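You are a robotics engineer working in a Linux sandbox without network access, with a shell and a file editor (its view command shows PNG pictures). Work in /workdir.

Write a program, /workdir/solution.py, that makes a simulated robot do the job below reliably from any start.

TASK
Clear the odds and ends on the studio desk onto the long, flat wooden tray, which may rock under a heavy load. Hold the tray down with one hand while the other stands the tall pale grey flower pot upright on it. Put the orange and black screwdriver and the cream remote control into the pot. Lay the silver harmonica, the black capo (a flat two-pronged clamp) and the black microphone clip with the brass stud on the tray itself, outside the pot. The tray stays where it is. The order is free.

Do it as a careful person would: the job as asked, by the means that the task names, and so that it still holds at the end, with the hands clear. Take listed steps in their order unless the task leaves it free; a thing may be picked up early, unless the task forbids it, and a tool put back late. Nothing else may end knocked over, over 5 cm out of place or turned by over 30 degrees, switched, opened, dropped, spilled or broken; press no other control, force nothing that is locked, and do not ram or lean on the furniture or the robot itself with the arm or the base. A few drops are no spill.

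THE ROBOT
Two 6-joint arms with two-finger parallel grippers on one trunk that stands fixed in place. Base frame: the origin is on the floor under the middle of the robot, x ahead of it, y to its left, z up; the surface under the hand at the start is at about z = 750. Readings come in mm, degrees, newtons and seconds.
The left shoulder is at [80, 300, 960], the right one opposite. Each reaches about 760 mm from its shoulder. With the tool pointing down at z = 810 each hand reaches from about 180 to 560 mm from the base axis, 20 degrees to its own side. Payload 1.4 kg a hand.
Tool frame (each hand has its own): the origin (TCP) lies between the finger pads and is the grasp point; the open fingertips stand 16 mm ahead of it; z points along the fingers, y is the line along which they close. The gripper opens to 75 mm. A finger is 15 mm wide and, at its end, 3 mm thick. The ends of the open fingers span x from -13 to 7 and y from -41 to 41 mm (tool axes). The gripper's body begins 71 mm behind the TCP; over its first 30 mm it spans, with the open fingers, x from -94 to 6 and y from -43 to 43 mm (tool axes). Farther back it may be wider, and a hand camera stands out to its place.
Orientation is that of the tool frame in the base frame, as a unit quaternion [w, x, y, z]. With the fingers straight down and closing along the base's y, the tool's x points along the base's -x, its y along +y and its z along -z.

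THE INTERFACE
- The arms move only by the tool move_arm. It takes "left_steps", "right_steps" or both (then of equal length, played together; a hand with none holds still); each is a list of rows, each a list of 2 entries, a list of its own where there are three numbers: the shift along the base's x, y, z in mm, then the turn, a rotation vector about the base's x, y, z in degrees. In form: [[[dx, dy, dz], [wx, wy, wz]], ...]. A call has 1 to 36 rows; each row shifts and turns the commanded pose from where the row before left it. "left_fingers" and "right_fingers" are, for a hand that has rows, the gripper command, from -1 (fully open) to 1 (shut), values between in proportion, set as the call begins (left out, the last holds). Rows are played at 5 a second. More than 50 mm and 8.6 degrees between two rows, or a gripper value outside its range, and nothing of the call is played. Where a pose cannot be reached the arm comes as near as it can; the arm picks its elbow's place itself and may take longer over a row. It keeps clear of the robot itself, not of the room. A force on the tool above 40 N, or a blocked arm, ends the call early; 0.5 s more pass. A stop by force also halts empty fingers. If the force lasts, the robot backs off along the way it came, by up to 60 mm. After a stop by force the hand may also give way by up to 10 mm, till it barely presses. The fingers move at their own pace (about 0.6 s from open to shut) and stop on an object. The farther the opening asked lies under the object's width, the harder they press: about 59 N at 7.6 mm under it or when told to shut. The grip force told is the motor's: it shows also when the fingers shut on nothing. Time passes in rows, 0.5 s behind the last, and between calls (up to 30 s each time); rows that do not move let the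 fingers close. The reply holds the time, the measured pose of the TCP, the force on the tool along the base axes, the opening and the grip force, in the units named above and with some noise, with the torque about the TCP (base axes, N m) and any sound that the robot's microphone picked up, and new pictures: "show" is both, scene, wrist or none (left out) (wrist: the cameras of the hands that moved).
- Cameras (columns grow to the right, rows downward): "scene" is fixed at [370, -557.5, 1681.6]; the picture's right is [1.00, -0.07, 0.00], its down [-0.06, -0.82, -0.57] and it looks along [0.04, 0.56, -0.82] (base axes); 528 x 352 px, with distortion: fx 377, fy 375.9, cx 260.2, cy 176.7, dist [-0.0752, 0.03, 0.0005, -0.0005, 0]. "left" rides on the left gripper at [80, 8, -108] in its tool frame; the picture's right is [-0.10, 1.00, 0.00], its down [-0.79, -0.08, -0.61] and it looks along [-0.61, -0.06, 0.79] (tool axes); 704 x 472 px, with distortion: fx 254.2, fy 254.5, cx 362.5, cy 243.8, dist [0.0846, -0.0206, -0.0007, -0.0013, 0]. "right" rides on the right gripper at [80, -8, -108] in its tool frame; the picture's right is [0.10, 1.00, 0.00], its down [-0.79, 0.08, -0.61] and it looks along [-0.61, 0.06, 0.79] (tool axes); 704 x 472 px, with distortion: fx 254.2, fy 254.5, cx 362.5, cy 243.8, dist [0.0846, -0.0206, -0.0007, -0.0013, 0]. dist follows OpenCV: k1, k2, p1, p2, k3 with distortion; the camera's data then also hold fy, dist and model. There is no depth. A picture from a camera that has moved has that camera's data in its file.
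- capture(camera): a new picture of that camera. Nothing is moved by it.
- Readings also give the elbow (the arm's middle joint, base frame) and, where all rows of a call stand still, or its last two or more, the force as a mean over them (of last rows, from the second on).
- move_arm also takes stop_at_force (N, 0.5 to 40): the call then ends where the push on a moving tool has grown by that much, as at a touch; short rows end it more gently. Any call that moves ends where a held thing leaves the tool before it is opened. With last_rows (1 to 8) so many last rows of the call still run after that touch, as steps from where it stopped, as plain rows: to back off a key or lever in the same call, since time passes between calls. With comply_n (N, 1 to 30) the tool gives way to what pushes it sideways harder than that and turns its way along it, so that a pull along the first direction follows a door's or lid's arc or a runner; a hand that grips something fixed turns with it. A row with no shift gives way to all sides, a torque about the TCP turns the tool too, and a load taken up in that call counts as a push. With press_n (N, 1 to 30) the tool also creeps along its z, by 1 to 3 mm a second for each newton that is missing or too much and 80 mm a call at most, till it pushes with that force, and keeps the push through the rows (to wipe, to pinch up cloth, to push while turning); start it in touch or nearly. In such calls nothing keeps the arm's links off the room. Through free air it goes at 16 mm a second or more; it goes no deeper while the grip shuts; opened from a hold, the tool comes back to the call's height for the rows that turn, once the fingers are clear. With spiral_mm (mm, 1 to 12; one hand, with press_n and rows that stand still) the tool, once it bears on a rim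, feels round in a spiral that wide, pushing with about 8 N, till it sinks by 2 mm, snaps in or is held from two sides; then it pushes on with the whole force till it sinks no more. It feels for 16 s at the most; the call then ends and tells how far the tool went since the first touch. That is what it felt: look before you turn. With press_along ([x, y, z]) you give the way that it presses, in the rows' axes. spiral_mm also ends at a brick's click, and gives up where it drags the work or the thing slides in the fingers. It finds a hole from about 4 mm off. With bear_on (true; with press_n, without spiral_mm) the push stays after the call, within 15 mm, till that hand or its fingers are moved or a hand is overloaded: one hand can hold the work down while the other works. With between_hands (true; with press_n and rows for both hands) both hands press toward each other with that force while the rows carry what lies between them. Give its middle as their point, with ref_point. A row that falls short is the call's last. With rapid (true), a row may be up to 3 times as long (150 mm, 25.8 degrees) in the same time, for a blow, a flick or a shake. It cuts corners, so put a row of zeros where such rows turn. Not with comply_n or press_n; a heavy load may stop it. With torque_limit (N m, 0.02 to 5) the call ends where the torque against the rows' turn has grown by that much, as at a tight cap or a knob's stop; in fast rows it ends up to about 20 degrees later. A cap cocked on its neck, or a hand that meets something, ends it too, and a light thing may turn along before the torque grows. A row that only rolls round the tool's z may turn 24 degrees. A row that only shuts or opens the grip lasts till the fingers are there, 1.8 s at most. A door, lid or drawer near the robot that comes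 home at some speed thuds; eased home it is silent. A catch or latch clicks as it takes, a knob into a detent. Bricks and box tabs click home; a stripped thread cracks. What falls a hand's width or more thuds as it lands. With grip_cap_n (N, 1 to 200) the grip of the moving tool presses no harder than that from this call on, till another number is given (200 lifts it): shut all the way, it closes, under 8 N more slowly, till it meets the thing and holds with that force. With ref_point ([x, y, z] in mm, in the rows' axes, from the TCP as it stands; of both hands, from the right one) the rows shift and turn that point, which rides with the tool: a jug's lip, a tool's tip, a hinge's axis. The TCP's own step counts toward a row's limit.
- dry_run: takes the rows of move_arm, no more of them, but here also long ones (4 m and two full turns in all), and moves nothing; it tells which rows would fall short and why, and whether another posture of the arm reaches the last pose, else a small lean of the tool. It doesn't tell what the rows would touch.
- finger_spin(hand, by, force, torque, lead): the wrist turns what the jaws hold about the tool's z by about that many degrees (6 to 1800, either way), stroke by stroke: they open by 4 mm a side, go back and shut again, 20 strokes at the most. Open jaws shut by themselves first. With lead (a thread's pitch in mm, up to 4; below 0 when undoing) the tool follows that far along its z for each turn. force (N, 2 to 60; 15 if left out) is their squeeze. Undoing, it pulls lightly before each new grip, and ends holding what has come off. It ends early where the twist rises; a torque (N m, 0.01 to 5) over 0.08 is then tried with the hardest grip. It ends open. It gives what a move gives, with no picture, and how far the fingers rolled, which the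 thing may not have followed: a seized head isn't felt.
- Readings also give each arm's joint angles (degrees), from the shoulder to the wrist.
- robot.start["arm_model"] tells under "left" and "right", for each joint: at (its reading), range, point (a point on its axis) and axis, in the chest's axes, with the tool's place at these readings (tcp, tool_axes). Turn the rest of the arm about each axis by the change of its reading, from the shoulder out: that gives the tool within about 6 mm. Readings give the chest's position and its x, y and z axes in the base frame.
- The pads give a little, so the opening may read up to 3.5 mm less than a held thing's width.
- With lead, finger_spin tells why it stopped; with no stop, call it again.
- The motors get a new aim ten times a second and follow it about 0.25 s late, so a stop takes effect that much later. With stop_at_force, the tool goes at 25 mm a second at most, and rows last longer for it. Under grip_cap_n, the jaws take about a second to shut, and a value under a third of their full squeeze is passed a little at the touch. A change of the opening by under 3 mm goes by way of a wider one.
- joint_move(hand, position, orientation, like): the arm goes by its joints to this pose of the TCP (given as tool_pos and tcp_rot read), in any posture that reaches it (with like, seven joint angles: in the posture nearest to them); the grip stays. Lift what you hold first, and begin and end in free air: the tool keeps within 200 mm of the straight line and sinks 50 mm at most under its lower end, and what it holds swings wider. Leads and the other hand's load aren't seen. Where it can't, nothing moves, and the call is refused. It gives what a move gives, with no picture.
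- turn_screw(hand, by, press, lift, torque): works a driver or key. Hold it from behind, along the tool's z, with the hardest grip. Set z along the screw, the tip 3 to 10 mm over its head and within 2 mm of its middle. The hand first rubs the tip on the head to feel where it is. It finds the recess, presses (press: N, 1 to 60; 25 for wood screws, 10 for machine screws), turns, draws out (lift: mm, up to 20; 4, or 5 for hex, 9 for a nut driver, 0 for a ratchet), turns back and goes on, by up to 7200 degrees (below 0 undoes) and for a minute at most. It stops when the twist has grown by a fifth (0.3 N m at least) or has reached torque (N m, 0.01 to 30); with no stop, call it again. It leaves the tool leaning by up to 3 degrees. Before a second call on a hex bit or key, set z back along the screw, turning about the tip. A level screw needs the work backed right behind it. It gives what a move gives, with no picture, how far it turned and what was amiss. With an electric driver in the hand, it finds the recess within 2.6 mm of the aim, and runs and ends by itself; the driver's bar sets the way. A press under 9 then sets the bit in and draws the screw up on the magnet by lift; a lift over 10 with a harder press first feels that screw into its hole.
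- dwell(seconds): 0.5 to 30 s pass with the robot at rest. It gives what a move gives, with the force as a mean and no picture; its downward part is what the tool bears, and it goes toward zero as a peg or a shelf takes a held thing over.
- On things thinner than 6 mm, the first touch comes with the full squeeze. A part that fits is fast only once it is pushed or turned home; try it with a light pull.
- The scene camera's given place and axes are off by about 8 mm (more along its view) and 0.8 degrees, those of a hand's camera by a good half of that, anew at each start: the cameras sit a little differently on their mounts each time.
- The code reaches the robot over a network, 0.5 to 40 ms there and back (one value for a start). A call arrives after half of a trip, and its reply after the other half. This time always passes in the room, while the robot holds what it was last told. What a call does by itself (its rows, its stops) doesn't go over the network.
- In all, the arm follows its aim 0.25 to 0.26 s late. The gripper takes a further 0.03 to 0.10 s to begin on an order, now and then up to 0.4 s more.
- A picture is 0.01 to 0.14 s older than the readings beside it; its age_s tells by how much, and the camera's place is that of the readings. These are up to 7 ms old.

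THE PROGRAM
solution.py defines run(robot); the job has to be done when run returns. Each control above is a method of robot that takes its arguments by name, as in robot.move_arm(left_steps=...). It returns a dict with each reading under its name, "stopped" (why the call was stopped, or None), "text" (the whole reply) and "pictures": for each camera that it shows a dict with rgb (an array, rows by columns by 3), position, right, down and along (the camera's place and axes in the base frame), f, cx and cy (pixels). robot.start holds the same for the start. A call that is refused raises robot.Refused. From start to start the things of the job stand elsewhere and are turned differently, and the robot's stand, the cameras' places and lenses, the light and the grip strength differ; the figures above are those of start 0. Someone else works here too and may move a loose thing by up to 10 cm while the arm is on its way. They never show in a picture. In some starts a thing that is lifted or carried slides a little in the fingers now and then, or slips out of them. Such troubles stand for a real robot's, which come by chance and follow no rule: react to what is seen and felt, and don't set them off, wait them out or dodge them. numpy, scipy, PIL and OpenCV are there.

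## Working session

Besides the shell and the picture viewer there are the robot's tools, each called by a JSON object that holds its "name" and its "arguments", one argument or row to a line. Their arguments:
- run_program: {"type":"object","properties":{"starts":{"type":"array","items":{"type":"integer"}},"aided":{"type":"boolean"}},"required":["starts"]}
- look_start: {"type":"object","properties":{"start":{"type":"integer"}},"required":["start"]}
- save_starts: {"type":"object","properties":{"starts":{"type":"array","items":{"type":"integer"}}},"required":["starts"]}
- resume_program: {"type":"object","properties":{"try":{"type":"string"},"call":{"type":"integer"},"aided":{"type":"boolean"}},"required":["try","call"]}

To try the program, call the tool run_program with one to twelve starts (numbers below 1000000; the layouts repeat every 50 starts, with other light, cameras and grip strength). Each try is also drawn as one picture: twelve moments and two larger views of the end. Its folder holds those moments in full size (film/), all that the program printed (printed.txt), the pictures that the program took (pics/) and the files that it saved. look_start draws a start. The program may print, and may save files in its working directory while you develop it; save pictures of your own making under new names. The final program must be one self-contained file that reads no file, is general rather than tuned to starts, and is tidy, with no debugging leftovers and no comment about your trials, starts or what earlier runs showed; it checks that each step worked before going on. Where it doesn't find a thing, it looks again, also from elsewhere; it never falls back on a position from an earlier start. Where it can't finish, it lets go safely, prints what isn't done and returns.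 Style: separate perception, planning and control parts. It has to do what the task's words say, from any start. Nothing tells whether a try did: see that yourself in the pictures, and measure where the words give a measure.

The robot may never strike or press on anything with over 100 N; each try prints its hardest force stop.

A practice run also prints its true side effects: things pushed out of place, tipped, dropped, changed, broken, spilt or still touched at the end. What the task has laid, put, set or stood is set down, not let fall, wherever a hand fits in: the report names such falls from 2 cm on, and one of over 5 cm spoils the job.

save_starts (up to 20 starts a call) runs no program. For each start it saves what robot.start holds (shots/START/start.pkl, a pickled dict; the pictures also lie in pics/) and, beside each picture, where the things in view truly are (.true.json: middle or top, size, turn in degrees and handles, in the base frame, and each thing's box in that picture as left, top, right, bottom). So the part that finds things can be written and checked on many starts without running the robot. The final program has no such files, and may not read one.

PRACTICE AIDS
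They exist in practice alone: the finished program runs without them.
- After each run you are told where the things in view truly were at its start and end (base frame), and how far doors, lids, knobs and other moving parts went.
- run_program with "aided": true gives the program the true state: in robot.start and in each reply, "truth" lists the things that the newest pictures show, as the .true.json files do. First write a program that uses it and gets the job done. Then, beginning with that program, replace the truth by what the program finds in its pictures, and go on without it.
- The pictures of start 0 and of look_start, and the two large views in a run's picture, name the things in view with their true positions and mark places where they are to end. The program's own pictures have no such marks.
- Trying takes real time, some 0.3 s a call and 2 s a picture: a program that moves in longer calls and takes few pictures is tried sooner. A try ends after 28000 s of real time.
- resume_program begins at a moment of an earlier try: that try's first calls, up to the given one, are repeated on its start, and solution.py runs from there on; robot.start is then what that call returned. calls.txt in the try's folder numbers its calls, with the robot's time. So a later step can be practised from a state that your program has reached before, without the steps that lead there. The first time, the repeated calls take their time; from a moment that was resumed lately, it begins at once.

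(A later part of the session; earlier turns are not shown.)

```bash
cd /workdir && sed -n 1,420p src/c_perception.py
```

```text
# =============================================================================
# Perception
# =============================================================================

# Lightness, warmth and redness, counted from the desk's: middle and spread.
COLOURS = {"desk": ((-0.05, 0.0, 0.005), (0.32, 0.08, 0.03)),
           "tray": ((0.36, -0.255, 0.07), (0.16, 0.05, 0.025)),
           "black": ((-1.15, -0.3, 0.12), (0.42, 0.22, 0.06)),
           "orange": ((-0.1, 0.5, 0.16), (0.35, 0.2, 0.06)),
           "brass": ((-0.2, 0.4, -0.28), (0.4, 0.3, 0.1)),
           "cream": ((0.35, -0.47, 0.085), (0.22, 0.06, 0.025)),
           "silver": ((-0.15, -0.44, 0.11), (0.5, 0.11, 0.03)),
           "pale": ((0.1, -0.42, 0.115), (0.3, 0.15, 0.03))}
WOODS = ("desk", "tray")
ANY_COLOUR = 2.0
DEEPEST_SHADOW = 0.9
LEAST_MATCH, SURE_MATCH = 0.45, 0.5
EXPECTATION = 0.13      # what a match gains by being where the thing is thought to be


def desk_tones(view):
    pixels = view.project(Grid(*WORK_AREA, 5).points(DESK_Z))
    return sample(view.tone, pixels)[sample(view.clear, pixels) > 0.99]


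class Palette:
    """Tells colours apart whatever a camera's cast and a picture's exposure are, with the desk as the measure."""

    def __init__(self, views):
        self.desk = {}
        for hand in HANDS:
            tones = np.vstack([desk_tones(v) for v in views if v.hand == hand])
            tones = tones[tones[:, 0] > np.median(tones[:, 0]) - 0.2]
            self.desk[hand] = np.median(tones[abs(tones[:, 1] - np.percentile(tones[:, 1], 80)) < 0.1], 0)

    def label(self, view):
        """Gives the view, for each colour, how sure each pixel is to have it rather than that of the wood."""
        desk = self.desk[view.hand].copy()
        tones = desk_tones(view)
        tones = tones[(abs(tones - desk) < (0.7, 0.08, 0.08)).all(1)]
        if len(tones) > 50:
            desk[0] = np.median(tones[:, 0])
        odds = {}
        for colour, (middle, spread) in COLOURS.items():
            off = (view.tone - np.float32(desk + middle)) / np.float32(spread)
            odds[colour] = (1 + (off * off).sum(2) / 5) ** -4 / np.float32(np.prod(spread))
        light = view.tone[..., 0]
        for colour in WOODS:
            odds[colour] *= np.clip((light - np.float32(desk[0] - DEEPEST_SHADOW)) / 0.4, 0, 1) ** 3
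        for colour in ("black", "silver"):
            odds[colour] += 20 * np.clip((np.float32(desk[0] - 0.7) - light) / 0.4, 0, 1)
        pale = odds.pop("pale")
        wood, everything = odds["desk"] + odds["tray"], sum(odds.values()) + ANY_COLOUR
        view.colours = {colour: own / (everything if colour in WOODS else own + wood + ANY_COLOUR)
                        for colour, own in odds.items()}
        view.colours["wood"] = wood / everything
        roughness = cv2.GaussianBlur(abs(light - cv2.GaussianBlur(light, (0, 0), 3)), (0, 0), 3)
        view.colours["pale"] = pale / (pale + odds["desk"] + odds["black"] + ANY_COLOUR)
        view.colours["smooth"] = view.colours["pale"] / (1 + (roughness / 0.04) ** 4)
        return view


def sharpness(view, points):
    """How finely, and how squarely from above, a view shows level places."""
    offsets = view.camera.p - points
    return 1e5 * np.maximum(offsets[..., 2], 0) ** 2 / (offsets * offsets).sum(-1) ** 2


def paint(image, corners, value):
    """Fills the convex hull of (column, row) corners."""
    cv2.fillConvexPoly(image, cv2.convexHull(np.rint(corners * 16).astype(np.int32)), value, cv2.LINE_8, 4)


def surroundings(covered, cell):
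    """The band round a covered area."""
    distance = cv2.distanceTransform(np.uint8(~covered), cv2.DIST_L2, 3) * cell
    return (distance > 2.5) & (distance < 9)


def footprint(shape, pose, grid, eye=None):
    """Number (from 1) of the part that covers each cell, seen from an eye or else from high above."""
    eye = pose.p + 1e5 * UP if eye is None else eye
    parts = [pose.apply(points) for _, points in shape.parts]
    labels = np.zeros(grid.shape, np.uint8)
    for i in np.argsort([-np.linalg.norm(points.mean(0) - eye) for points in parts]):
        paint(labels, ((cast(parts[i], eye, pose.p[2])[:, :2] - grid.low) / grid.cell)[:, ::-1], int(i) + 1)
    return labels


def silhouette(view, shape, pose):
    """Mask of the pixels that a thing covers in a view, and a few more."""
    mask = np.zeros(view.clear.shape, np.uint8)
    for _, points in shape.parts:
        inside = np.vstack([points, (points + points.mean(0)) / 2])
        pixels = view.project(pose.apply(inside))
        if (pixels[:, 0] > -900).sum() > 2:
            paint(mask, pixels[pixels[:, 0] > -900], 1)
    return cv2.dilate(mask, np.ones((7, 7), np.uint8))


def cast(points, eye, z):
    """Where the lines from an eye through points meet a level."""
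    return eye + (points - eye) * (z - eye[2]) / np.minimum(points[:, 2:] - eye[2], -5)


def plan_view(masks, grid, z, colours):
    """Maps of colours on a level, from the masked pixels of all views together, and how well each cell was seen."""
    points = grid.points(z)
    sums, seen = {colour: np.zeros(grid.shape, np.float32) for colour in colours}, np.full(grid.shape, 1e-3)
    for view, mask in masks.items():
        pixels = view.project(points)
        weight = sample(mask, pixels) * sharpness(view, points) ** 2
        seen += weight
        for colour in colours:
            sums[colour] += weight * sample(view.colours[colour], pixels)
    return {colour: np.float32(total / seen) for colour, total in sums.items()}, seen


def likely_poses(shape, views, grid, allowed, count, around="wood"):
    """The best places (x, y, yaw) for a shape's footprint on the colour maps."""
    names = np.array([""] + [colour for colour, _ in shape.parts])
    maps, _ = plan_view({v: v.clear for v in views}, grid, DESK_Z + shape.height / 2, {around, *names[1:]})
    for colour, values in maps.items():
        values[~allowed] = 0.7 if colour == around else 0.2
    half = np.ceil((shape.radius + 10) / grid.cell) * grid.cell
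    patch = Grid((-half, -half), (half + 1, half + 1), grid.cell)
    best, yaws = np.zeros(grid.shape), np.zeros(grid.shape)
    for yaw in np.arange(-180, 180, min(12, 300 / shape.radius)):
        painted = names[footprint(shape, flat_pose(0, 0, 0, yaw), patch)]
        masks = {colour: np.float32(painted == colour) for colour in set(names[1:])}
        inside = (sum(cv2.filter2D(maps[colour], -1, mask / mask.sum() ** 0.5) for colour, mask in masks.items())
                  / sum(mask.sum() ** 0.5 for mask in masks.values()))
        band = np.float32(surroundings(painted != "", grid.cell))
        score = inside * cv2.filter2D(maps[around], -1, band / band.sum()) * allowed
        yaws[score > best], best = yaw, np.maximum(best, score)
    peaks = np.argwhere((best == ndimage.maximum_filter(best, int(40 / grid.cell))) & (best > 0.15))
    peaks = sorted(map(tuple, peaks), key=lambda cell: -best[cell])[:count]
    return [(*grid.xy[cell], yaws[cell]) for cell in peaks]


def climb(score, start, steps, strides):
    """Pattern search for the highest score: up to so many strides with these steps, then with ever finer ones."""
    best, top = np.array(start, float), score(np.array(start, float))
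    for size in (1, 0.5, 0.25, 0.125):
        for _ in range(strides):
            before = top
            for step in np.vstack([np.diag(steps), -np.diag(steps)]) * size:
                value = score(best + step)
                if value > top:
                    best, top = best + step, value
            if top == before:
                break
    return best, top


class Patch:
    """What one view shows round a thing's place, laid out on the surface under it."""

    def __init__(self, view, shape, pose):
        self.shape, self.eye = shape, view.camera.p
        outline = cast(pose.apply(shape.points), self.eye, pose.p[2])[:, :2]
        self.grid = Grid(outline.min(0) - 20, outline.max(0) + 20, 0.6)
        pixels = view.project(self.grid.points(pose.p[2]))
        self.weight = sample(view.of_desk, pixels) * np.float32(sharpness(view, pose.p))
        names = ["wood"] + [colour for colour, _ in shape.parts]
        colours = list(dict.fromkeys(names))
        self.colour_of_part = np.array([colours.index(name) for name in names])
        self.maps = np.array([self.weight * sample(view.colours[colour], pixels) for colour in colours])

    def painted(self, pose):
        return self.colour_of_part[footprint(self.shape, pose, self.grid, self.eye)]

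    def agreement(self, pose):
        return np.take_along_axis(self.maps, self.painted(pose)[None], 0).sum()

    def tally(self, pose):
        """Agreeing and seen area of the band round the thing, and of each of its colours."""
        labels = self.painted(pose)
        areas = [surroundings(labels > 0, self.grid.cell)] + [labels == n for n in range(1, len(self.maps))]
        return np.array([[agreeing[area].sum(), self.weight[area].sum()] for agreeing, area in zip(self.maps, areas)])


def visibility(view, shape, pose):
    return sample(view.of_desk, view.project(pose.apply(shape.points))).mean()


def shows_well(view, shape, pose):
    if shape is POT:
        return sample(view.clear, view.project(pose.p + ring(POT_RADII[-1], POT_HEIGHT))).mean() > 0.4
    return visibility(view, shape, pose) > 0.9 and sharpness(view, pose.p) > 0.7


def fit_thing(shape, pose, views, strides=6):
    """The pose near a guess at which a lying thing best fits the views, and how well it does (0 to 1)."""
    worth = {v: visibility(v, shape, pose) ** 2 * sharpness(v, pose.p) for v in views}
    patches = [Patch(v, shape, pose) for v in sorted(views, key=worth.get)[-4:]
               if worth[v] > max(0.04, 0.15 * max(worth.values()))]
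    if not patches:
        return pose, 0.0

    def posed(x):
        return flat_pose(x[0], x[1], pose.p[2], x[2])

    best, _ = climb(lambda x: sum(patch.agreement(posed(x)) for patch in patches),
                    (*pose.p[:2], pose.yaw), (3, 3, 240 / shape.radius), strides)
    agreeing, seen = (sum(patch.tally(posed(best)) for patch in patches) + (0, 1e-6)).T
    shown = min(1.0, 2 * max(visibility(v, shape, posed(best)) for v in views))
    return posed(best), shown * agreeing[0] / seen[0] * np.average(agreeing[1:] / seen[1:], weights=seen[1:] ** 0.5)


def pot_paleness(views, feet):
    """How much of a pot's body, standing at each of these places, the views show smooth and pale."""
    body = feet[:, None] + np.vstack([ring(radius - 18, z, 5) for radius, z in ((62, 30), (67, 90), (71, 150))])
    total, seen = np.zeros(len(feet)), np.full(len(feet), 3.0)
    for view in views:
        pixels = view.project(body)
        clear = sample(view.clear, pixels)
        total, seen = total + (clear * sample(view.colours["smooth"], pixels)).sum(1), seen + clear.sum(1)
    return total / seen


def pot_contrast(views, feet):
    """How clearly the views show the rim and the sides of a pot standing at each of these places."""
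    total, seen = np.zeros(len(feet)), np.full(len(feet), 15.0)
    levels = np.linspace(25, 175, 12)
    radii = np.interp(levels, POT_LEVELS, POT_RADII)
    rim = np.array([ring(POT_RADII[-1] + off, POT_HEIGHT, 24) for off in (2.5, -2.5, -2.5 - POT_WALL, 2.5 - POT_WALL)])
    for view in views:
        dx, dy, dz = (view.camera.p - feet).T
        aside = np.arccos(np.minimum((POT_RADII[-1] + 0.07 * (dz - POT_HEIGHT)) / np.hypot(dx, dy), 1))
        pairs = [np.broadcast_to(np.hstack([rim[:2], rim[2:]]), (len(feet), 2, 48, 3))]
        for bearing in (np.arctan2(dy, dx) + aside, np.arctan2(dy, dx) - aside):
            outward = np.c_[np.cos(bearing), np.sin(bearing), 0 * bearing][:, None, None]
            pairs.append(outward * (radii + [[2.5], [-2.5]])[..., None] + levels[:, None] * UP)
        pixels = view.project(feet[:, None, None] + np.concatenate(pairs, 2))
        tones, clear = sample(view.tone, pixels), sample(view.clear, pixels).min(1)
        step = np.linalg.norm((tones[:, 0] - tones[:, 1]) * (1, 2, 2), axis=2)
        edge = sample(view.colours["pale"], pixels[:, 1]) * step ** 2 / (step ** 2 + 0.1 ** 2)
        total, seen = total + (clear * edge).sum(1), seen + clear.sum(1)
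    return total / seen


def fit_pot(feet, views, strides=6):
    """The pot's pose near the best of these places, and how well it fits (0 to 1)."""
    paleness = pot_paleness(views, feet)
    palest = np.argsort(paleness)[-2500:]
    foot = feet[palest[(paleness[palest] * pot_contrast(views, feet[palest]) ** 2).argmax()]]
    best, contrast = climb(lambda x: pot_contrast(views, x[None])[0] - 3e-4 * (x[2] - foot[2]) ** 2,
                           foot, (3, 3, 2), strides)
    return Pose(best), contrast * min(1.0, pot_paleness(views, best[None])[0] / 0.35)


def pot_contents(view, pose):
    """The shares of the pot's mouth in which a view from above shows orange, and edges other than the pot's own."""
    mouth, bare = np.zeros(view.clear.shape, np.uint8), np.ones(view.clear.shape, np.uint8)
    opening = view.project(pose.p + ring(POT_RADII[-1] - POT_WALL - 6, POT_HEIGHT))
    paint(mouth, opening[opening[:, 0] > -900], 1)
    for radius, value in ((56, 0), (32, 1)):
        paint(bare, view.project(pose.p + ring(radius, POT_FLOOR)), value)
    inside, light = mouth * view.clear, view.tone[..., 0]
    edges = abs(cv2.GaussianBlur(light, (0, 0), 1) - cv2.GaussianBlur(light, (0, 0), 3)) > 0.04
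    return [(inside * values).sum() / (inside.sum() + 1) for values in (view.colours["orange"] > 0.5, edges * bare)]


def find_tray(views):
    grid = Grid(*WORK_AREA, 3)
    for x, y, yaw in likely_poses(TRAY, views, grid, np.ones(grid.shape, bool), 1, around="desk"):
        return flat_pose(x, y, DESK_Z, yaw % 180 - 180)
    raise Trouble("the tray is not to be seen")


def find_front_edge(views, tray):
    """The desk's front edge as a pose on it, with x pointing onto the desk."""
    grid = Grid(tray.p[:2] - (190, 450), tray.p[:2] + (-40, 450), 1.5)
    desk = plan_view({v: v.clear for v in views}, grid, DESK_Z, ["desk"])[0]["desk"]
    line = block([-3, 3], np.arange(-440, 440, 4), [0]).reshape(2, -1, 3)

    def contrast(edge):
        off, on = grid.lookup(desk, edge.apply(line)).mean(1)
        return on - off

    return max((flat_pose(tray.p[0] - back, tray.p[1], DESK_Z, yaw)
                for back, yaw in lattice(np.arange(60, 160, 1.5), np.arange(-4, 4.1, 0.2))), key=contrast)


def signed_distance(mask, cell):
    """Distance to a masked area, below zero inside it."""
    outside, inside = (cv2.distanceTransform(np.uint8(m), cv2.DIST_L2, 5) for m in (~mask, mask))
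    return (outside - inside + np.where(mask, 0.5, -0.5)) * cell


def around(place):
    """The area in which a thing may be that was moved from a place, or fell there."""
    return place[:2] - 170, place[:2] + 170


class Scene:
    """What is known of the desk: the tray, where the things are, and the gear that is in the way."""

    def __init__(self, calibration, views):
        self.calibration, self.survey, self.close_ups = calibration, views, []
        calibration.fit_mounts(views)
        calibration.adjust(views)
        self.palette = Palette(views)
        for view in views:
            self.palette.label(view)
            view.features = None
        self.tray = calibration.adjust(views, find_tray(views))
        self.front_edge = find_front_edge(views, self.tray)
        self.grid = Grid(*WORK_AREA, 2)
        self.poses = {}         # where each thing is thought to be
        self.lost = set()       # things that have not been seen there
        self.in_pot = set()     # things that left the fingers over the pot
        self.overview, self.sightings, self.gear = views, [], None
        self.take_in(views)

    def take_in(self, views):
        """Finds all things anew in views of the whole desk."""
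        found = [shape for shape in (POT, SCREWDRIVER, REMOTE, HARMONICA, CAPO, CLIP)
                 if shape not in self.in_pot and self.find(shape, views)]
        self.overview, self.sightings, self.gear = views, [(shape, self.poses[shape]) for shape in found], None

    def level_at(self, xy):
        on_tray = (abs(self.tray.local([*xy, DESK_Z])[:2]) < BED_HIGH).all()
        return DESK_Z + TRAY_BED * on_tray

    def on_tray(self, shape):
        """Whether all that a thing rests on is over the tray."""
        points = self.tray.local(self.poses[shape].apply(ring(POT_RADII[0] - 5, 0) if shape is POT else 0.9 * shape.outline))
        return ((points[:, :2] > (BED_LOW if shape is POT else -BED_HIGH)) & (points[:, :2] < BED_HIGH)).all()

    def learn_from(self, view):
        """Makes the arms' models right for the posture in which a close view was taken."""
        self.close_ups = self.close_ups[-7:] + [view]
        self.calibration.adjust(self.survey + self.close_ups, self.tray, settled=True)

    def prepare(self, views):
        """Gives each view its colours, and marks the pixels that show the desk."""
        for view in views:
            if view.colours is None:
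                self.palette.label(view)
            rows, columns = view.clear.shape
            pixels = lattice(np.arange(1.5, rows, 4), np.arange(1.5, columns, 4))[:, ::-1]
            depth = self.front_edge.local(view.on_level(pixels, DESK_Z))[:, 0].reshape(len(range(2, rows, 4)), -1)
            view.of_desk = view.clear * (cv2.resize(depth, (columns, rows)) > 2)
            if POT in self.poses:
                view.of_desk *= 1 - silhouette(view, POT, self.poses[POT])

    def fit_in_place(self, shape, views, strides=6):
        known = self.poses[shape]
        if shape is POT:
            feet = Grid(known.p[:2] - 4 * strides, known.p[:2] + 4 * strides + 1, 4).points(self.level_at(known.p[:2]))
            return fit_pot(feet.reshape(-1, 3), views, strides)
        return fit_thing(shape, known, views, strides)

    def fit_within(self, shape, views, area):
        grid = Grid(*np.clip(area, *REACH_AREA), 5 if shape is POT else 2)
        allowed = self.front_edge.local(grid.points(DESK_Z))[..., 0] > 2
        if shape is POT:
            return fit_pot(grid.points(DESK_Z + TRAY_BED / 2)[allowed], views)
        for other in self.poses.keys() - self.lost - {shape}:
            allowed &= footprint(other, self.poses[other], grid) == 0
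        fits = [fit_thing(shape, flat_pose(x, y, self.level_at((x, y)), yaw), views)
                for x, y, yaw in likely_poses(shape, views, grid, allowed, 4)]
        fits = [fit for fit in fits if grid.lookup(allowed, fit[0].p)]
        note("   fits", [(p.p[:2].round(), round(p.yaw), round(float(q), 2)) for p, q in fits])  #DBG
        return max(fits, key=lambda fit: fit[1], default=(Pose(), 0))

    def accept(self, shape, pose, match):
        seen(self, shape, pose, match)  #DBG
        if match < LEAST_MATCH:
            self.lost.add(shape)
            return False
        self.poses[shape] = pose
        self.lost.discard(shape)
        self.in_pot.discard(shape)
        if not self.on_tray(shape) and all(pose.gap(former)[0] > 10 for _, former in self.sightings):
            self.sightings.append((shape, pose))
            self.gear = None
        return True

    def check(self, shape, views):
        """Whether the views show a thing at or near its place; its pose is then brought up to date."""
        self.prepare(views)
        pose, match = self.fit_in_place(shape, views)
        fits = [(pose, match + EXPECTATION)]
        if match < 0.7:
            fits.append(self.fit_within(shape, views, around(self.poses[shape].p)))
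        return self.accept(shape, *max(fits, key=lambda fit: fit[1]))

    def find(self, shape, views, area=REACH_AREA):
        """Whether the views show a thing anywhere in an area; its pose is then brought up to date."""
        self.prepare(views)
        return self.accept(shape, *self.fit_within(shape, views, area))

    def follow(self, views):
        """Follows each thing that the views happen to show well away from its place; returns those things."""
        self.prepare(views)
        moved = set()
        for shape in self.poses.keys() - self.lost:
            known = self.poses[shape]
            good = [view for view in views if shows_well(view, shape, known)]
            match_here = self.fit_in_place(shape, good, strides=1)[1] if good else 1.0
            if match_here < SURE_MATCH:
                pose, match = self.fit_within(shape, good, around(known.p))
                note("   follow", shape.name, round(known.gap(pose)[0]), f"q{match_here:.2f}/{match:.2f}")  #DBG
                if match > max(SURE_MATCH, match_here + EXPECTATION):
                    self.accept(shape, pose, match)
                    moved.add(shape)
        return moved

    def expect(self, shape, pose):
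        """Takes a thing that left the fingers at this pose to be right under it, until it is seen."""
        self.poses[shape] = flat_pose(*pose.p[:2], self.level_at(pose.p[:2]), pose.yaw * (shape is not POT))
        self.lost.add(shape)
        if shape in FOR_POT and self.poses[shape].gap(self.poses[POT])[0] < POT_RADII[-1] + 30:
            self.in_pot.add(shape)
```

```bash
cd /workdir && sed -n 420,450p src/c_perception.py; cat src/d_planning.py
```

```text
    def shows_in_pot(self, shape, view):
        """Whether a view from above shows a thing inside the pot."""
        self.prepare([view])
        orange, edges = pot_contents(view, self.fit_in_place(POT, [view], strides=2)[0])
        note("   inpot", f"{orange:.4f} {edges:.4f}")  #DBG
        return orange > 0.006 if shape is SCREWDRIVER else edges > 0.03

    def gear_distances(self):
        """Maps of the distance to the gear and to the leads: all that is not bare desk, the tray or one of the things."""
        if self.gear is None:
            masks = {view: view.of_desk.copy() for view in self.overview}
            for (view, mask), sighting in itertools.product(masks.items(), self.sightings):
                mask *= 1 - silhouette(view, *sighting)
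            maps, seen = plan_view(masks, self.grid, DESK_Z + 2, ["desk", "tray"])
            by_tray = signed_distance(footprint(TRAY, self.tray, self.grid) > 0, self.grid.cell) < 8
            taken = maps["desk"] + np.where(by_tray, 1, 0.25) * maps["tray"] < 0.3
            taken = taken[tuple(ndimage.distance_transform_edt(seen < 0.02, return_distances=False, return_indices=True))]
            taken &= self.front_edge.local(self.grid.points(DESK_Z))[..., 0] > 8
            for sighting in self.sightings:
                taken &= signed_distance(footprint(*sighting, self.grid) > 0, self.grid.cell) > 3
            pieces, _ = ndimage.label(taken, np.ones((3, 3)))
            bulky, slim = ndimage.binary_opening(taken, np.ones((5, 5))), taken & (np.bincount(pieces.ravel())[pieces] > 25)
            self.gear = signed_distance(bulky, self.grid.cell), signed_distance(slim, self.grid.cell)
        return self.gear


# =============================================================================
# Planning
# =============================================================================

HOVER = 55.0
TIP_MARGIN = 3.0
POT_LANE = 15.0
HOLD_OPENING = 16.0
FINGERTIP = np.array([[7, 0, 15], [5.5, 0, 16.3], [-6.5, 0, 15], [-13, 0, 7]])
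FINGERTIP_THICKNESS = 3.2
RESTS = {hand: tool_pose((280, 290 * SIDE[hand], 960)) for hand in HANDS}
# The boom microphone hangs over the desk's right end, above the hand cameras' sight (tray frame).
BOOM, BOOM_RADIUS = np.linspace((435, -39, 338), (615, -3, 338), 7), 35.0
# The gear is this high at its edge and at most; the screens at the back rise beyond that.
GEAR_EDGE, GEAR_TOP, LEAD_TOP, SCREENS_FROM = 22.0, 42.0, 3.0, 190.0


def polyline(corners, spacing):
    return np.vstack([np.linspace(a, b, int(np.linalg.norm(np.subtract(b, a)) / spacing) + 2)[:-1]
                      for a, b in zip(corners, corners[1:])] + [corners[-1:]])


def both_fingers(points, opening):
    points = points + [0, opening / 2, 0]
    return np.vstack([points, points * [1, -1, 1]])


def fingertips(opening):
    return both_fingers(np.vstack([FINGERTIP, FINGERTIP + [0, FINGERTIP_THICKNESS, 0]]), opening)


def finger_edges(opening):
    pad = [(9, 0, -66), (7, 0, -12), *FINGERTIP, (-40, 0, -24), (-75, 0, -66)]
    back = [(8, 23, -54), (7, 7, -12), *(FINGERTIP + [0, FINGERTIP_THICKNESS, 0]), (-40, 5, -24), (-40, 23, -70)]
    return both_fingers(np.vstack([polyline(pad, 8), polyline(back, 8)]), opening)


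def hand_balls(hand, opening, load=()):
    """Middles (tool frame) and radii of balls that cover the hand and its load, with a margin."""
    body = [polyline([(6, 43, z), (-94, 43, z), (-94, -43, z), (6, -43, z), (6, 43, z)], 16) for z in (-68, -101)]
    edges = np.vstack([finger_edges(opening)] + body)
    margins = TIP_MARGIN + 0.07 * np.maximum(np.hypot(edges[:, 0], edges[:, 2] - 16) - 16, 0)
    camera_and_motor = np.array([(80, 8 * SIDE[hand], -108, 26), (55, 0, -122, 18), (25, 0, -135, 18),
                                 (-44, 0, -120, 50), (-44, 0, -160, 50)])
    load = np.reshape(load, (-1, 3))
    return (np.vstack([edges, camera_and_motor[:, :3], load]),
            np.r_[margins, camera_and_motor[:, 3], 8 + 0.05 * np.linalg.norm(load, axis=1)])


def arm_balls(arm, angles, hand_model):
    """The balls of a hand and its arm in the base frame, for many postures."""
    p, R, joints, _ = arm.chain.forward(angles)
    links = np.concatenate([np.linspace(joints[:, 1], joints[:, 2], 4, axis=1)[:, 1:],
                            np.linspace(joints[:, 2], joints[:, 3], 8, axis=1)[:, 1:], joints[:, 4:5]], 1)
    points, radii = hand_model
    return (np.concatenate([p[:, None] + points @ R.transpose(0, 2, 1), links], 1),
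            np.r_[radii, np.full(links.shape[1], 56.0)])


def distance_to(shape, pose, points):
    """A lower bound of the distance from points to a thing."""
    local = pose.local(points)
    radius, z = np.hypot(local[..., 0], local[..., 1]), local[..., 2]
    if shape is POT:
        wall = abs(radius - np.interp(z, POT_LEVELS, POT_RADII) + POT_WALL / 2) - POT_WALL / 2
        return np.where(z > POT_HEIGHT, np.hypot(np.maximum(wall, 0), z - POT_HEIGHT), wall)
    distance = np.maximum(radius - shape.radius, z - shape.height)
    near = distance < 60
    distance[near] = np.min([(local[near] @ faces[:, :3].T + faces[:, 3]).max(1) for faces in shape.faces], 0)
    return distance


class Room:
    """The free space for one arm, with the things at given poses and the other arm in a given posture."""

    def __init__(self, scene, poses, hand, other_angles):
        self.scene, self.poses, self.hand, self.arm = scene, poses, hand, scene.calibration.arms[hand]
        coarse = np.array([(0, 0, -5), (-30, 0, -50), (-44, 0, -90), (-44, 0, -150), (70, 0, -110)]), [45, 65, 75, 55, 35]
        points, self.other_radii = arm_balls(scene.calibration.arms[OTHER[hand]], other_angles, coarse)
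        self.other_points = points[0]
        self.gear, self.leads = scene.gear_distances()

    def slack(self, points, radii):
        """How far each set of balls keeps from everything; below zero if it cuts into something."""
        scene, height = self.scene, points[..., 2] - DESK_Z
        gear, on_tray = scene.grid.lookup(self.gear, points), scene.tray.local(points)
        top = np.minimum(GEAR_EDGE + 0.7 * np.maximum(-gear, 0), GEAR_TOP)
        off_tray = (abs(on_tray[..., :2]) - BED_HIGH).max(-1)
        distances = [np.maximum(gear, height - top),
                     np.maximum(scene.grid.lookup(self.leads, points), height - LEAD_TOP),
                     np.maximum(gear, 0.65 * (height - GEAR_TOP - 1.15 * (on_tray[..., 1] - SCREENS_FROM))),
                     np.maximum(np.maximum(off_tray, on_tray[..., 1] - BED_LOW[1]), height - TRAY_STRIP),
                     np.maximum(abs(off_tray + 2) - 2, height - TRAY_BED)]
        distances += [distance_to(shape, pose, points) for shape, pose in self.poses.items()]
        centres = np.vstack([scene.tray.apply(BOOM), self.other_points])
        for centre, radius in zip(centres, np.r_[np.full(len(BOOM), BOOM_RADIUS), self.other_radii + 10]):
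            if (abs(points[..., 1] - centre[1]) < radius + 70).any():
                distances.append(np.sqrt(((points - centre) ** 2).sum(-1)) - radius)
        self.dbg = (np.array(distances) - radii, points)  #DBG
        sunk = height - TRAY_BED * (off_tray < 0) < radii - TIP_MARGIN - 0.5
        return np.where(sunk, -1.0, np.min(distances, 0) - radii).min(-1)

    def slack_in(self, angles, opening, load=()):
        model = hand_balls(self.hand, opening, load)
        return np.concatenate([self.slack(*arm_balls(self.arm, angles[i:i + 400], model))
                               for i in range(0, len(angles), 400)])

    def judge(self, strokes, opening):
        """A cost for each row of poses that the empty hand passes; infinite if one is out of reach or blocked."""
        costs = np.zeros(len(strokes))
        for poses in zip(*strokes):
            alive = np.flatnonzero(costs < np.inf)
            if not len(alive):
                break
            angles, reached = self.arm.postures([poses[i] for i in alive])
            slack = np.full(len(alive), -1.0)
            if reached.any():
                slack[reached] = self.slack_in(angles[reached], opening)
            stretch = np.maximum(45 - angles[:, 2], 0) / 20
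            costs[alive] = np.maximum(costs[alive], np.where(slack < 0, np.inf, stretch ** 2 + 3 * np.exp(-abs(slack) / 3)))
        return costs

    def route(self, start, goal, opening, load=()):
        """Poses along a free way between two poses, or None; by a road map whose roads are tested as they are needed."""
        ends, _ = self.arm.chain.solve([start, goal], offsets=self.arm.errors[:6])
        between = [self.arm.chain.pose(q) for q in np.linspace(*ends, 4)]
        vias = [Pose(place.p + shift, facing.R) for place in between for facing in between
                for shift in lattice([0, -70], [0, 80 * SIDE[self.hand]], [0, 35, 90, 170])]
        angles, reached = self.arm.postures(vias)
        nodes = np.vstack([ends, angles[reached]])
        slack = self.slack_in(nodes, opening, load)
        keep = np.r_[True, True, slack[2:] > 10]
        nodes, slack = nodes[keep], np.minimum(slack[keep], 10)
        places = self.arm.chain.forward(nodes)[0]
        lengths = np.maximum(np.linalg.norm(places[:, None] - places, axis=2), 3 * abs(nodes[:, None] - nodes).max(2))
        over_edge = np.maximum(20 - self.scene.front_edge.local(places)[:, 0], 0) * (len(load) > 0)
        costs = lengths + 20 + 3 * (over_edge + over_edge[:, None])

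        def free(a, b):
            gone = np.linspace(0, lengths[a, b], int(lengths[a, b] / 10) + 3)
            wanted = np.minimum(np.minimum(slack[a] + 0.1 * gone, slack[b] + 0.1 * gone[::-1]) - 2, 6)
            return (self.slack_in(np.linspace(nodes[a], nodes[b], len(gone)), opening, load) >= wanted).all()

        tested = set()
        for _ in range(1500):
            after = dijkstra(costs, indices=1, return_predecessors=True)[1]
            if after[0] < 0:
                break
            roads = [(0, after[0])]
            while roads[-1][1] != 1:
                roads.append((roads[-1][1], after[roads[-1][1]]))
            blocked = [road for road in roads if road not in tested and not free(*road)]
            tested.update(roads)
            for a, b in blocked:
                costs[a, b] = costs[b, a] = 0
            if not blocked:
                steps = np.vstack([np.linspace(nodes[a], nodes[b], int(lengths[a, b] / 19) + 2)[1:] for a, b in roads])
                return [self.arm.chain.pose(q) for q in steps[:-1]] + [goal]
        return None


@dataclass(eq=False)
class Grasp:
    hand: str
    grip: Grip
    opening: float
    on_thing: Pose          # the tool in the thing's frame
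    retreat: np.ndarray     # the direction that the hand comes from, in the thing's frame
    cost: float

    def pose(self, thing_pose, back=0.0):
        return thing_pose @ self.on_thing.shifted(back * self.retreat)

    @property
    def release_opening(self):
        return min(self.opening, self.grip.width + max(12, 36 - self.grip.width))


@dataclass(eq=False)
class Delivery:
    """The hand comes straight down from above to where it lets go."""
    release: Pose
    rise: float
    cost: float

    @property
    def above(self):
        return self.release.shifted(self.rise * UP)

    @property
    def clear(self):
        return self.release.shifted(max(self.rise, HOVER) * UP)


def hanging_cost(shape, tool):
    """How badly a thing held by a tool at this pose would hang down into the pot.

    It goes in deepest if its far end lies ahead of the fingers and on the camera's side.
    """
    aside, _, ahead = max(tool.local(shape.points), key=np.linalg.norm)
    depth = np.hypot(aside, ahead) + 0.6 * ahead + (40 if aside > 0 else -45)
    return (max(POT_HEIGHT - depth, 0) / 25) ** 2


def grasps_on(shape, hand):
    """All ways to pinch a thing that lies free."""
    grasps = []
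    for grip in shape.grips:
        for opening, flip, roll, pitch in lattice(grip.openings, (-90, 90), range(-grip.most_roll, grip.most_roll + 1, 5),
                                                  (-55, -50, -45, -40, -30, -20, -10, 0, 10, 20, 30)):
            frame = turn(grip.across * UP) @ turn([0, grip.lean + roll, 0]) @ turn(flip * UP)
            R, retreat = frame @ turn([0, pitch, 0]) @ TOOL_DOWN, frame[:, 2]
            tips = (fingertips(opening) - [0, 0, 10]) @ R.T
            reach = -(tips @ retreat).min()
            bite = min(grip.bite[1], reach + (grip.at[2] + tips[:, 2].min()) / retreat[2])
            pose = Pose(grip.at + (reach - bite) * retreat - 10 * R[:, 2], R)
            if bite >= grip.bite[0] and distance_to(shape, Pose(), pose.apply(finger_edges(opening))).min() > 1:
                cost = (grip.cost + (grip.openings[0] - opening) / 5 + (roll / 12) ** 2 + (pitch / 35) ** 2
                        + (grip.bite[1] - bite) / 4 + (hanging_cost(shape, pose) if shape in FOR_POT else 0))
                grasps.append(Grasp(hand, grip, opening, pose, retreat, cost))
    return grasps


def ways_into_pot(shape, grasp):
    """Tool poses (pot frame, pointing along x) that hold a thing as deep in the pot as can be, with rise and cost."""
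    load = grasp.on_thing.local(shape.points)
    points, radii = hand_balls(grasp.hand, grasp.release_opening, load)
    ways = []
    far_end = max(load, key=np.linalg.norm)
    for lean, ahead in lattice(range(30, 96, 5), range(-50, 41, 10)):
        R = tool_pose((0, 0, 0), 180 * (far_end[0] < 0), lean_y=-lean).R
        end = min(load @ R.T, key=lambda point: point[2])
        gaps = np.arange(POT_HEIGHT - POT_FLOOR + 36, 0, -4)
        places = np.c_[0 * gaps + ahead, 0 * gaps, POT_FLOOR + gaps - end[2]]
        slack = np.minimum.accumulate((distance_to(POT, Pose(), places[:, None] + points @ R.T) - radii).min(1))
        off_middle = abs(ahead + end[0]) / 25
        costs = np.where(slack > 0, (gaps / 18) ** 2 + 3 * np.exp(-abs(slack) / 4) + off_middle ** 2, np.inf)
        best = costs.argmin()
        if gaps[best] < 140:
            ways.append((Pose(places[best], R), gaps[0] - gaps[best], costs[best]))
    return sorted(ways, key=lambda way: way[2])[:8]


def cheapest(options, extra_costs, count):
    """The best few options, each with its extra cost added."""
    priced = [replace(option, cost=option.cost + extra) for option, extra in zip(options, extra_costs) if extra < np.inf]
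    return sorted(priced, key=lambda option: option.cost)[:count]


class Planner:
    """Chooses grasps, places and viewpoints."""

    def __init__(self, scene):
        self.scene = scene
        self.grasps_on, self.ways_into_pot = cache(grasps_on), cache(ways_into_pot)

    def room(self, hand, poses, without=None, other_pose=None):
        angles, _ = self.scene.calibration.arms[OTHER[hand]].postures([other_pose or RESTS[OTHER[hand]]])
        poses = {shape: pose for shape, pose in poses.items() if shape is not without}
        if POT in poses and SCREWDRIVER in self.scene.in_pot:
            poses[POT_CROWN] = poses[POT]
        return Room(self.scene, poses, hand, angles)

    def grasps(self, shape, hand, poses):
        room, found = self.room(hand, poses, without=shape), []
        for opening in {opening for grip in shape.grips for opening in grip.openings}:
            grasps = [grasp for grasp in self.grasps_on(shape, hand) if grasp.opening == opening]
            strokes = [[grasp.pose(poses[shape], back) for back in (0, HOVER, 12)] for grasp in grasps]
            costs = room.judge(strokes, opening)
            found += [(grasp.cost + cost, grasp) for grasp, cost in zip(grasps, costs) if cost < np.inf]
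        return found

    def transfer(self, shape, poses, pot_place, surcharge=lambda grasp: 0):
        """Cost, grasp and delivery of the best way to take a thing where it belongs, or None."""
        best = None
        grasps = [(cost + surcharge(grasp), grasp) for hand in HANDS for cost, grasp in self.grasps(shape, hand, poses)]
        for tries, (cost, grasp) in enumerate(sorted(grasps, key=lambda priced: priced[0])[:30]):
            if best and (tries >= 4 or cost > best[0]):
                break
            for delivery in self.deliveries(shape, grasp, poses, pot_place)[:1]:
                if not best or cost + delivery.cost < best[0]:
                    best = cost + delivery.cost, grasp, delivery
        return best

    def deliveries(self, shape, grasp, poses, pot_place):
        """The best few ways to set down a thing that is held so."""
        room = self.room(grasp.hand, poses, without=shape)
        if shape in FOR_POT:
            options = [Delivery(flat_pose(*pot_place, heading) @ pose, rise, cost + (heading / 150) ** 2)
                       for pose, rise, cost in self.ways_into_pot(shape, grasp) for heading in range(-120, 121, 15)]
        elif shape is POT:
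            options = [Delivery(grasp.pose(flat_pose(*pot_place, yaw)), 35, (yaw / 30) ** 2) for yaw in range(-60, 61, 10)]
        else:
            options = [Delivery(grasp.pose(pose), HOVER - TRAY_BED, cost)
                       for cost, pose in self.places_on_tray(shape, poses[shape], room.poses, pot_place)]
        for first in range(0, len(options), 150):
            batch = options[first:first + 150]
            costs = room.judge([[option.release, option.clear] for option in batch], grasp.release_opening)
            if costs.min() < np.inf:
                return cheapest(batch, costs, 5)
        return []

    def places_on_tray(self, shape, now, others, pot_place):
        """Free poses on the tray's bed with their costs, the best first: the things leave room for the pot."""
        tray = self.scene.tray
        spots = lattice(range(-190, 191, 10), range(-25, 48, 12), range(-90, 91, 15))
        middles = tray.apply(np.c_[spots[:, :2], np.full(len(spots), TRAY_BED)])
        facings = turn(np.outer(now.yaw + spots[:, 2], UP))
        points = middles[:, None] + shape.outline @ facings.transpose(0, 2, 1)
        local = tray.local(points)[..., :2]
        border = np.minimum(local - BED_LOW, BED_HIGH - local).min((1, 2))
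        apart = from_pot = np.linalg.norm(points - pot_place, axis=2).min(1) - POT_RADII[1]
        for other, pose in others.items():
            sides = ConvexHull(pose.apply(other.outline)[:, :2]).equations
            apart = np.minimum(apart, (points[..., :2] @ sides[:, :2].T + sides[:, 2]).min(1).max(1))
        costs = ((from_pot.max() - from_pot) / 30 + (spots[:, 1] + 25) / 60 + np.linalg.norm(middles - now.p, axis=1) / 250
                 + (spots[:, 2] / 100) ** 2 + 1.5 * np.exp(-abs(border - 10) / 6) + 3 * np.exp(-abs(apart - 10) / 6))
        return [(costs[i], Pose(middles[i], facings[i])) for i in np.argsort(costs) if min(border[i], apart[i]) > 10]

    def pot_place(self, poses):
        """Where on the tray the pot leaves the best ways for the things that are to go into it."""
        places = [self.scene.tray.apply([along, POT_LANE, TRAY_BED]) for along in (30, 10, 60, 85, 110, 135, -50, -110)]
        costs = []
        for place in places:
            gap = min([100] + [np.hypot(*(pose.apply(shape.outline) - place)[:, :2].T).min() - POT_RADII[1]
                               for shape, pose in poses.items() if shape is not POT])
            plans = [self.transfer(shape, poses if shape is POT else {**poses, POT: Pose(place)}, place)
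                     for shape in (POT, *FOR_POT) if shape in poses and gap > 8]
            costs.append(sum(plan[0] if plan else 100 for plan in plans) + 1000 * np.exp(-max(gap - 8, 0) / 1.5))
            note("   pot place", self.scene.tray.local(place)[0].round(), round(gap), [plan and round(plan[0]) for plan in plans])  #DBG
            if costs[-1] < 14:
                break
        return places[np.argmin(costs)]

    def tray_hold(self, hand, carrier_pose, pot_place):
        """A pose whose fingertips rest on the tray, well away from the pot's place and the hand that brings it."""
        room = self.room(hand, {**self.scene.poses, POT: Pose(pot_place)}, other_pose=carrier_pose)
        holds = []
        for x, y, yaw, lean in lattice(range(-195, 196, 15), (-64, -35, -10, 20, 55), (0, -45, 45), (0, -20)):
            spot = self.scene.tray.apply([x, y, TRAY_BED if y > BED_LOW[1] else TRAY_STRIP])
            R = turn(yaw * UP) @ TOOL_DOWN @ turn([0, lean, 0])
            cost = abs(yaw) / 90 + abs(lean) / 40 + (y / 45) ** 2 + 4 * np.exp(-SIDE[hand] * (spot - pot_place)[1] / 120)
            holds.append((cost, Pose(spot - (fingertips(HOLD_OPENING) @ R.T)[:, 2].min() * UP, R)))
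        costs, poses = zip(*sorted(holds, key=lambda hold: hold[0])[:450])
        costs += room.judge([[pose.shifted(5 * UP), pose.shifted(HOVER * UP)] for pose in poses], HOLD_OPENING + 10)
        if costs.min() == np.inf:
            raise Trouble("there is no room to hold the tray down")
        return poses[costs.argmin()]

    def viewpoint(self, xy):
        """The hand and the pose for a good look down at a place, or None."""
        place, found = np.r_[xy, DESK_Z], []
        choices = lattice(range(-100, 101, 20), (-15, 0, 15), (5, -5, -15, -30), (230, 280, 330, 370, 410), (-0.3, -0.45))
        sights = unit(np.outer(choices[:, 4], [1, 0, 0]) + UP) * choices[:, 3:4]
        for hand in HANDS:
            mount = nominal_mount(hand).p
            poses = [tool_pose(place, *choice[:3]) @ Pose(-sight - mount) for choice, sight in zip(choices, sights)]
            eyes = np.array([pose.apply(mount) for pose in poses])
            costs = self.room(hand, self.scene.poses).judge([[pose, pose.shifted(-15 * UP)] for pose in poses], FULL_OPENING)
            costs += (8 * (1 - unit(eyes - place)[:, 2]) + abs(choices[:, 0]) / 100 + abs(choices[:, 3] - 290) / 60
                      - 4 * choices[:, 4] - SIDE[hand] * xy[1] / 300)
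            if POT in self.scene.poses:
                lines = np.linspace(place + ring(40, 20, 8), eyes[:, None], 24)
                costs += 8 * (distance_to(POT, self.scene.poses[POT], lines).min(0) < 3).mean(1)
            found.append((costs.min(), hand, poses[costs.argmin()]))
        cost, hand, pose = min(found, key=lambda option: option[0])
        return (hand, pose) if cost < np.inf else None
```

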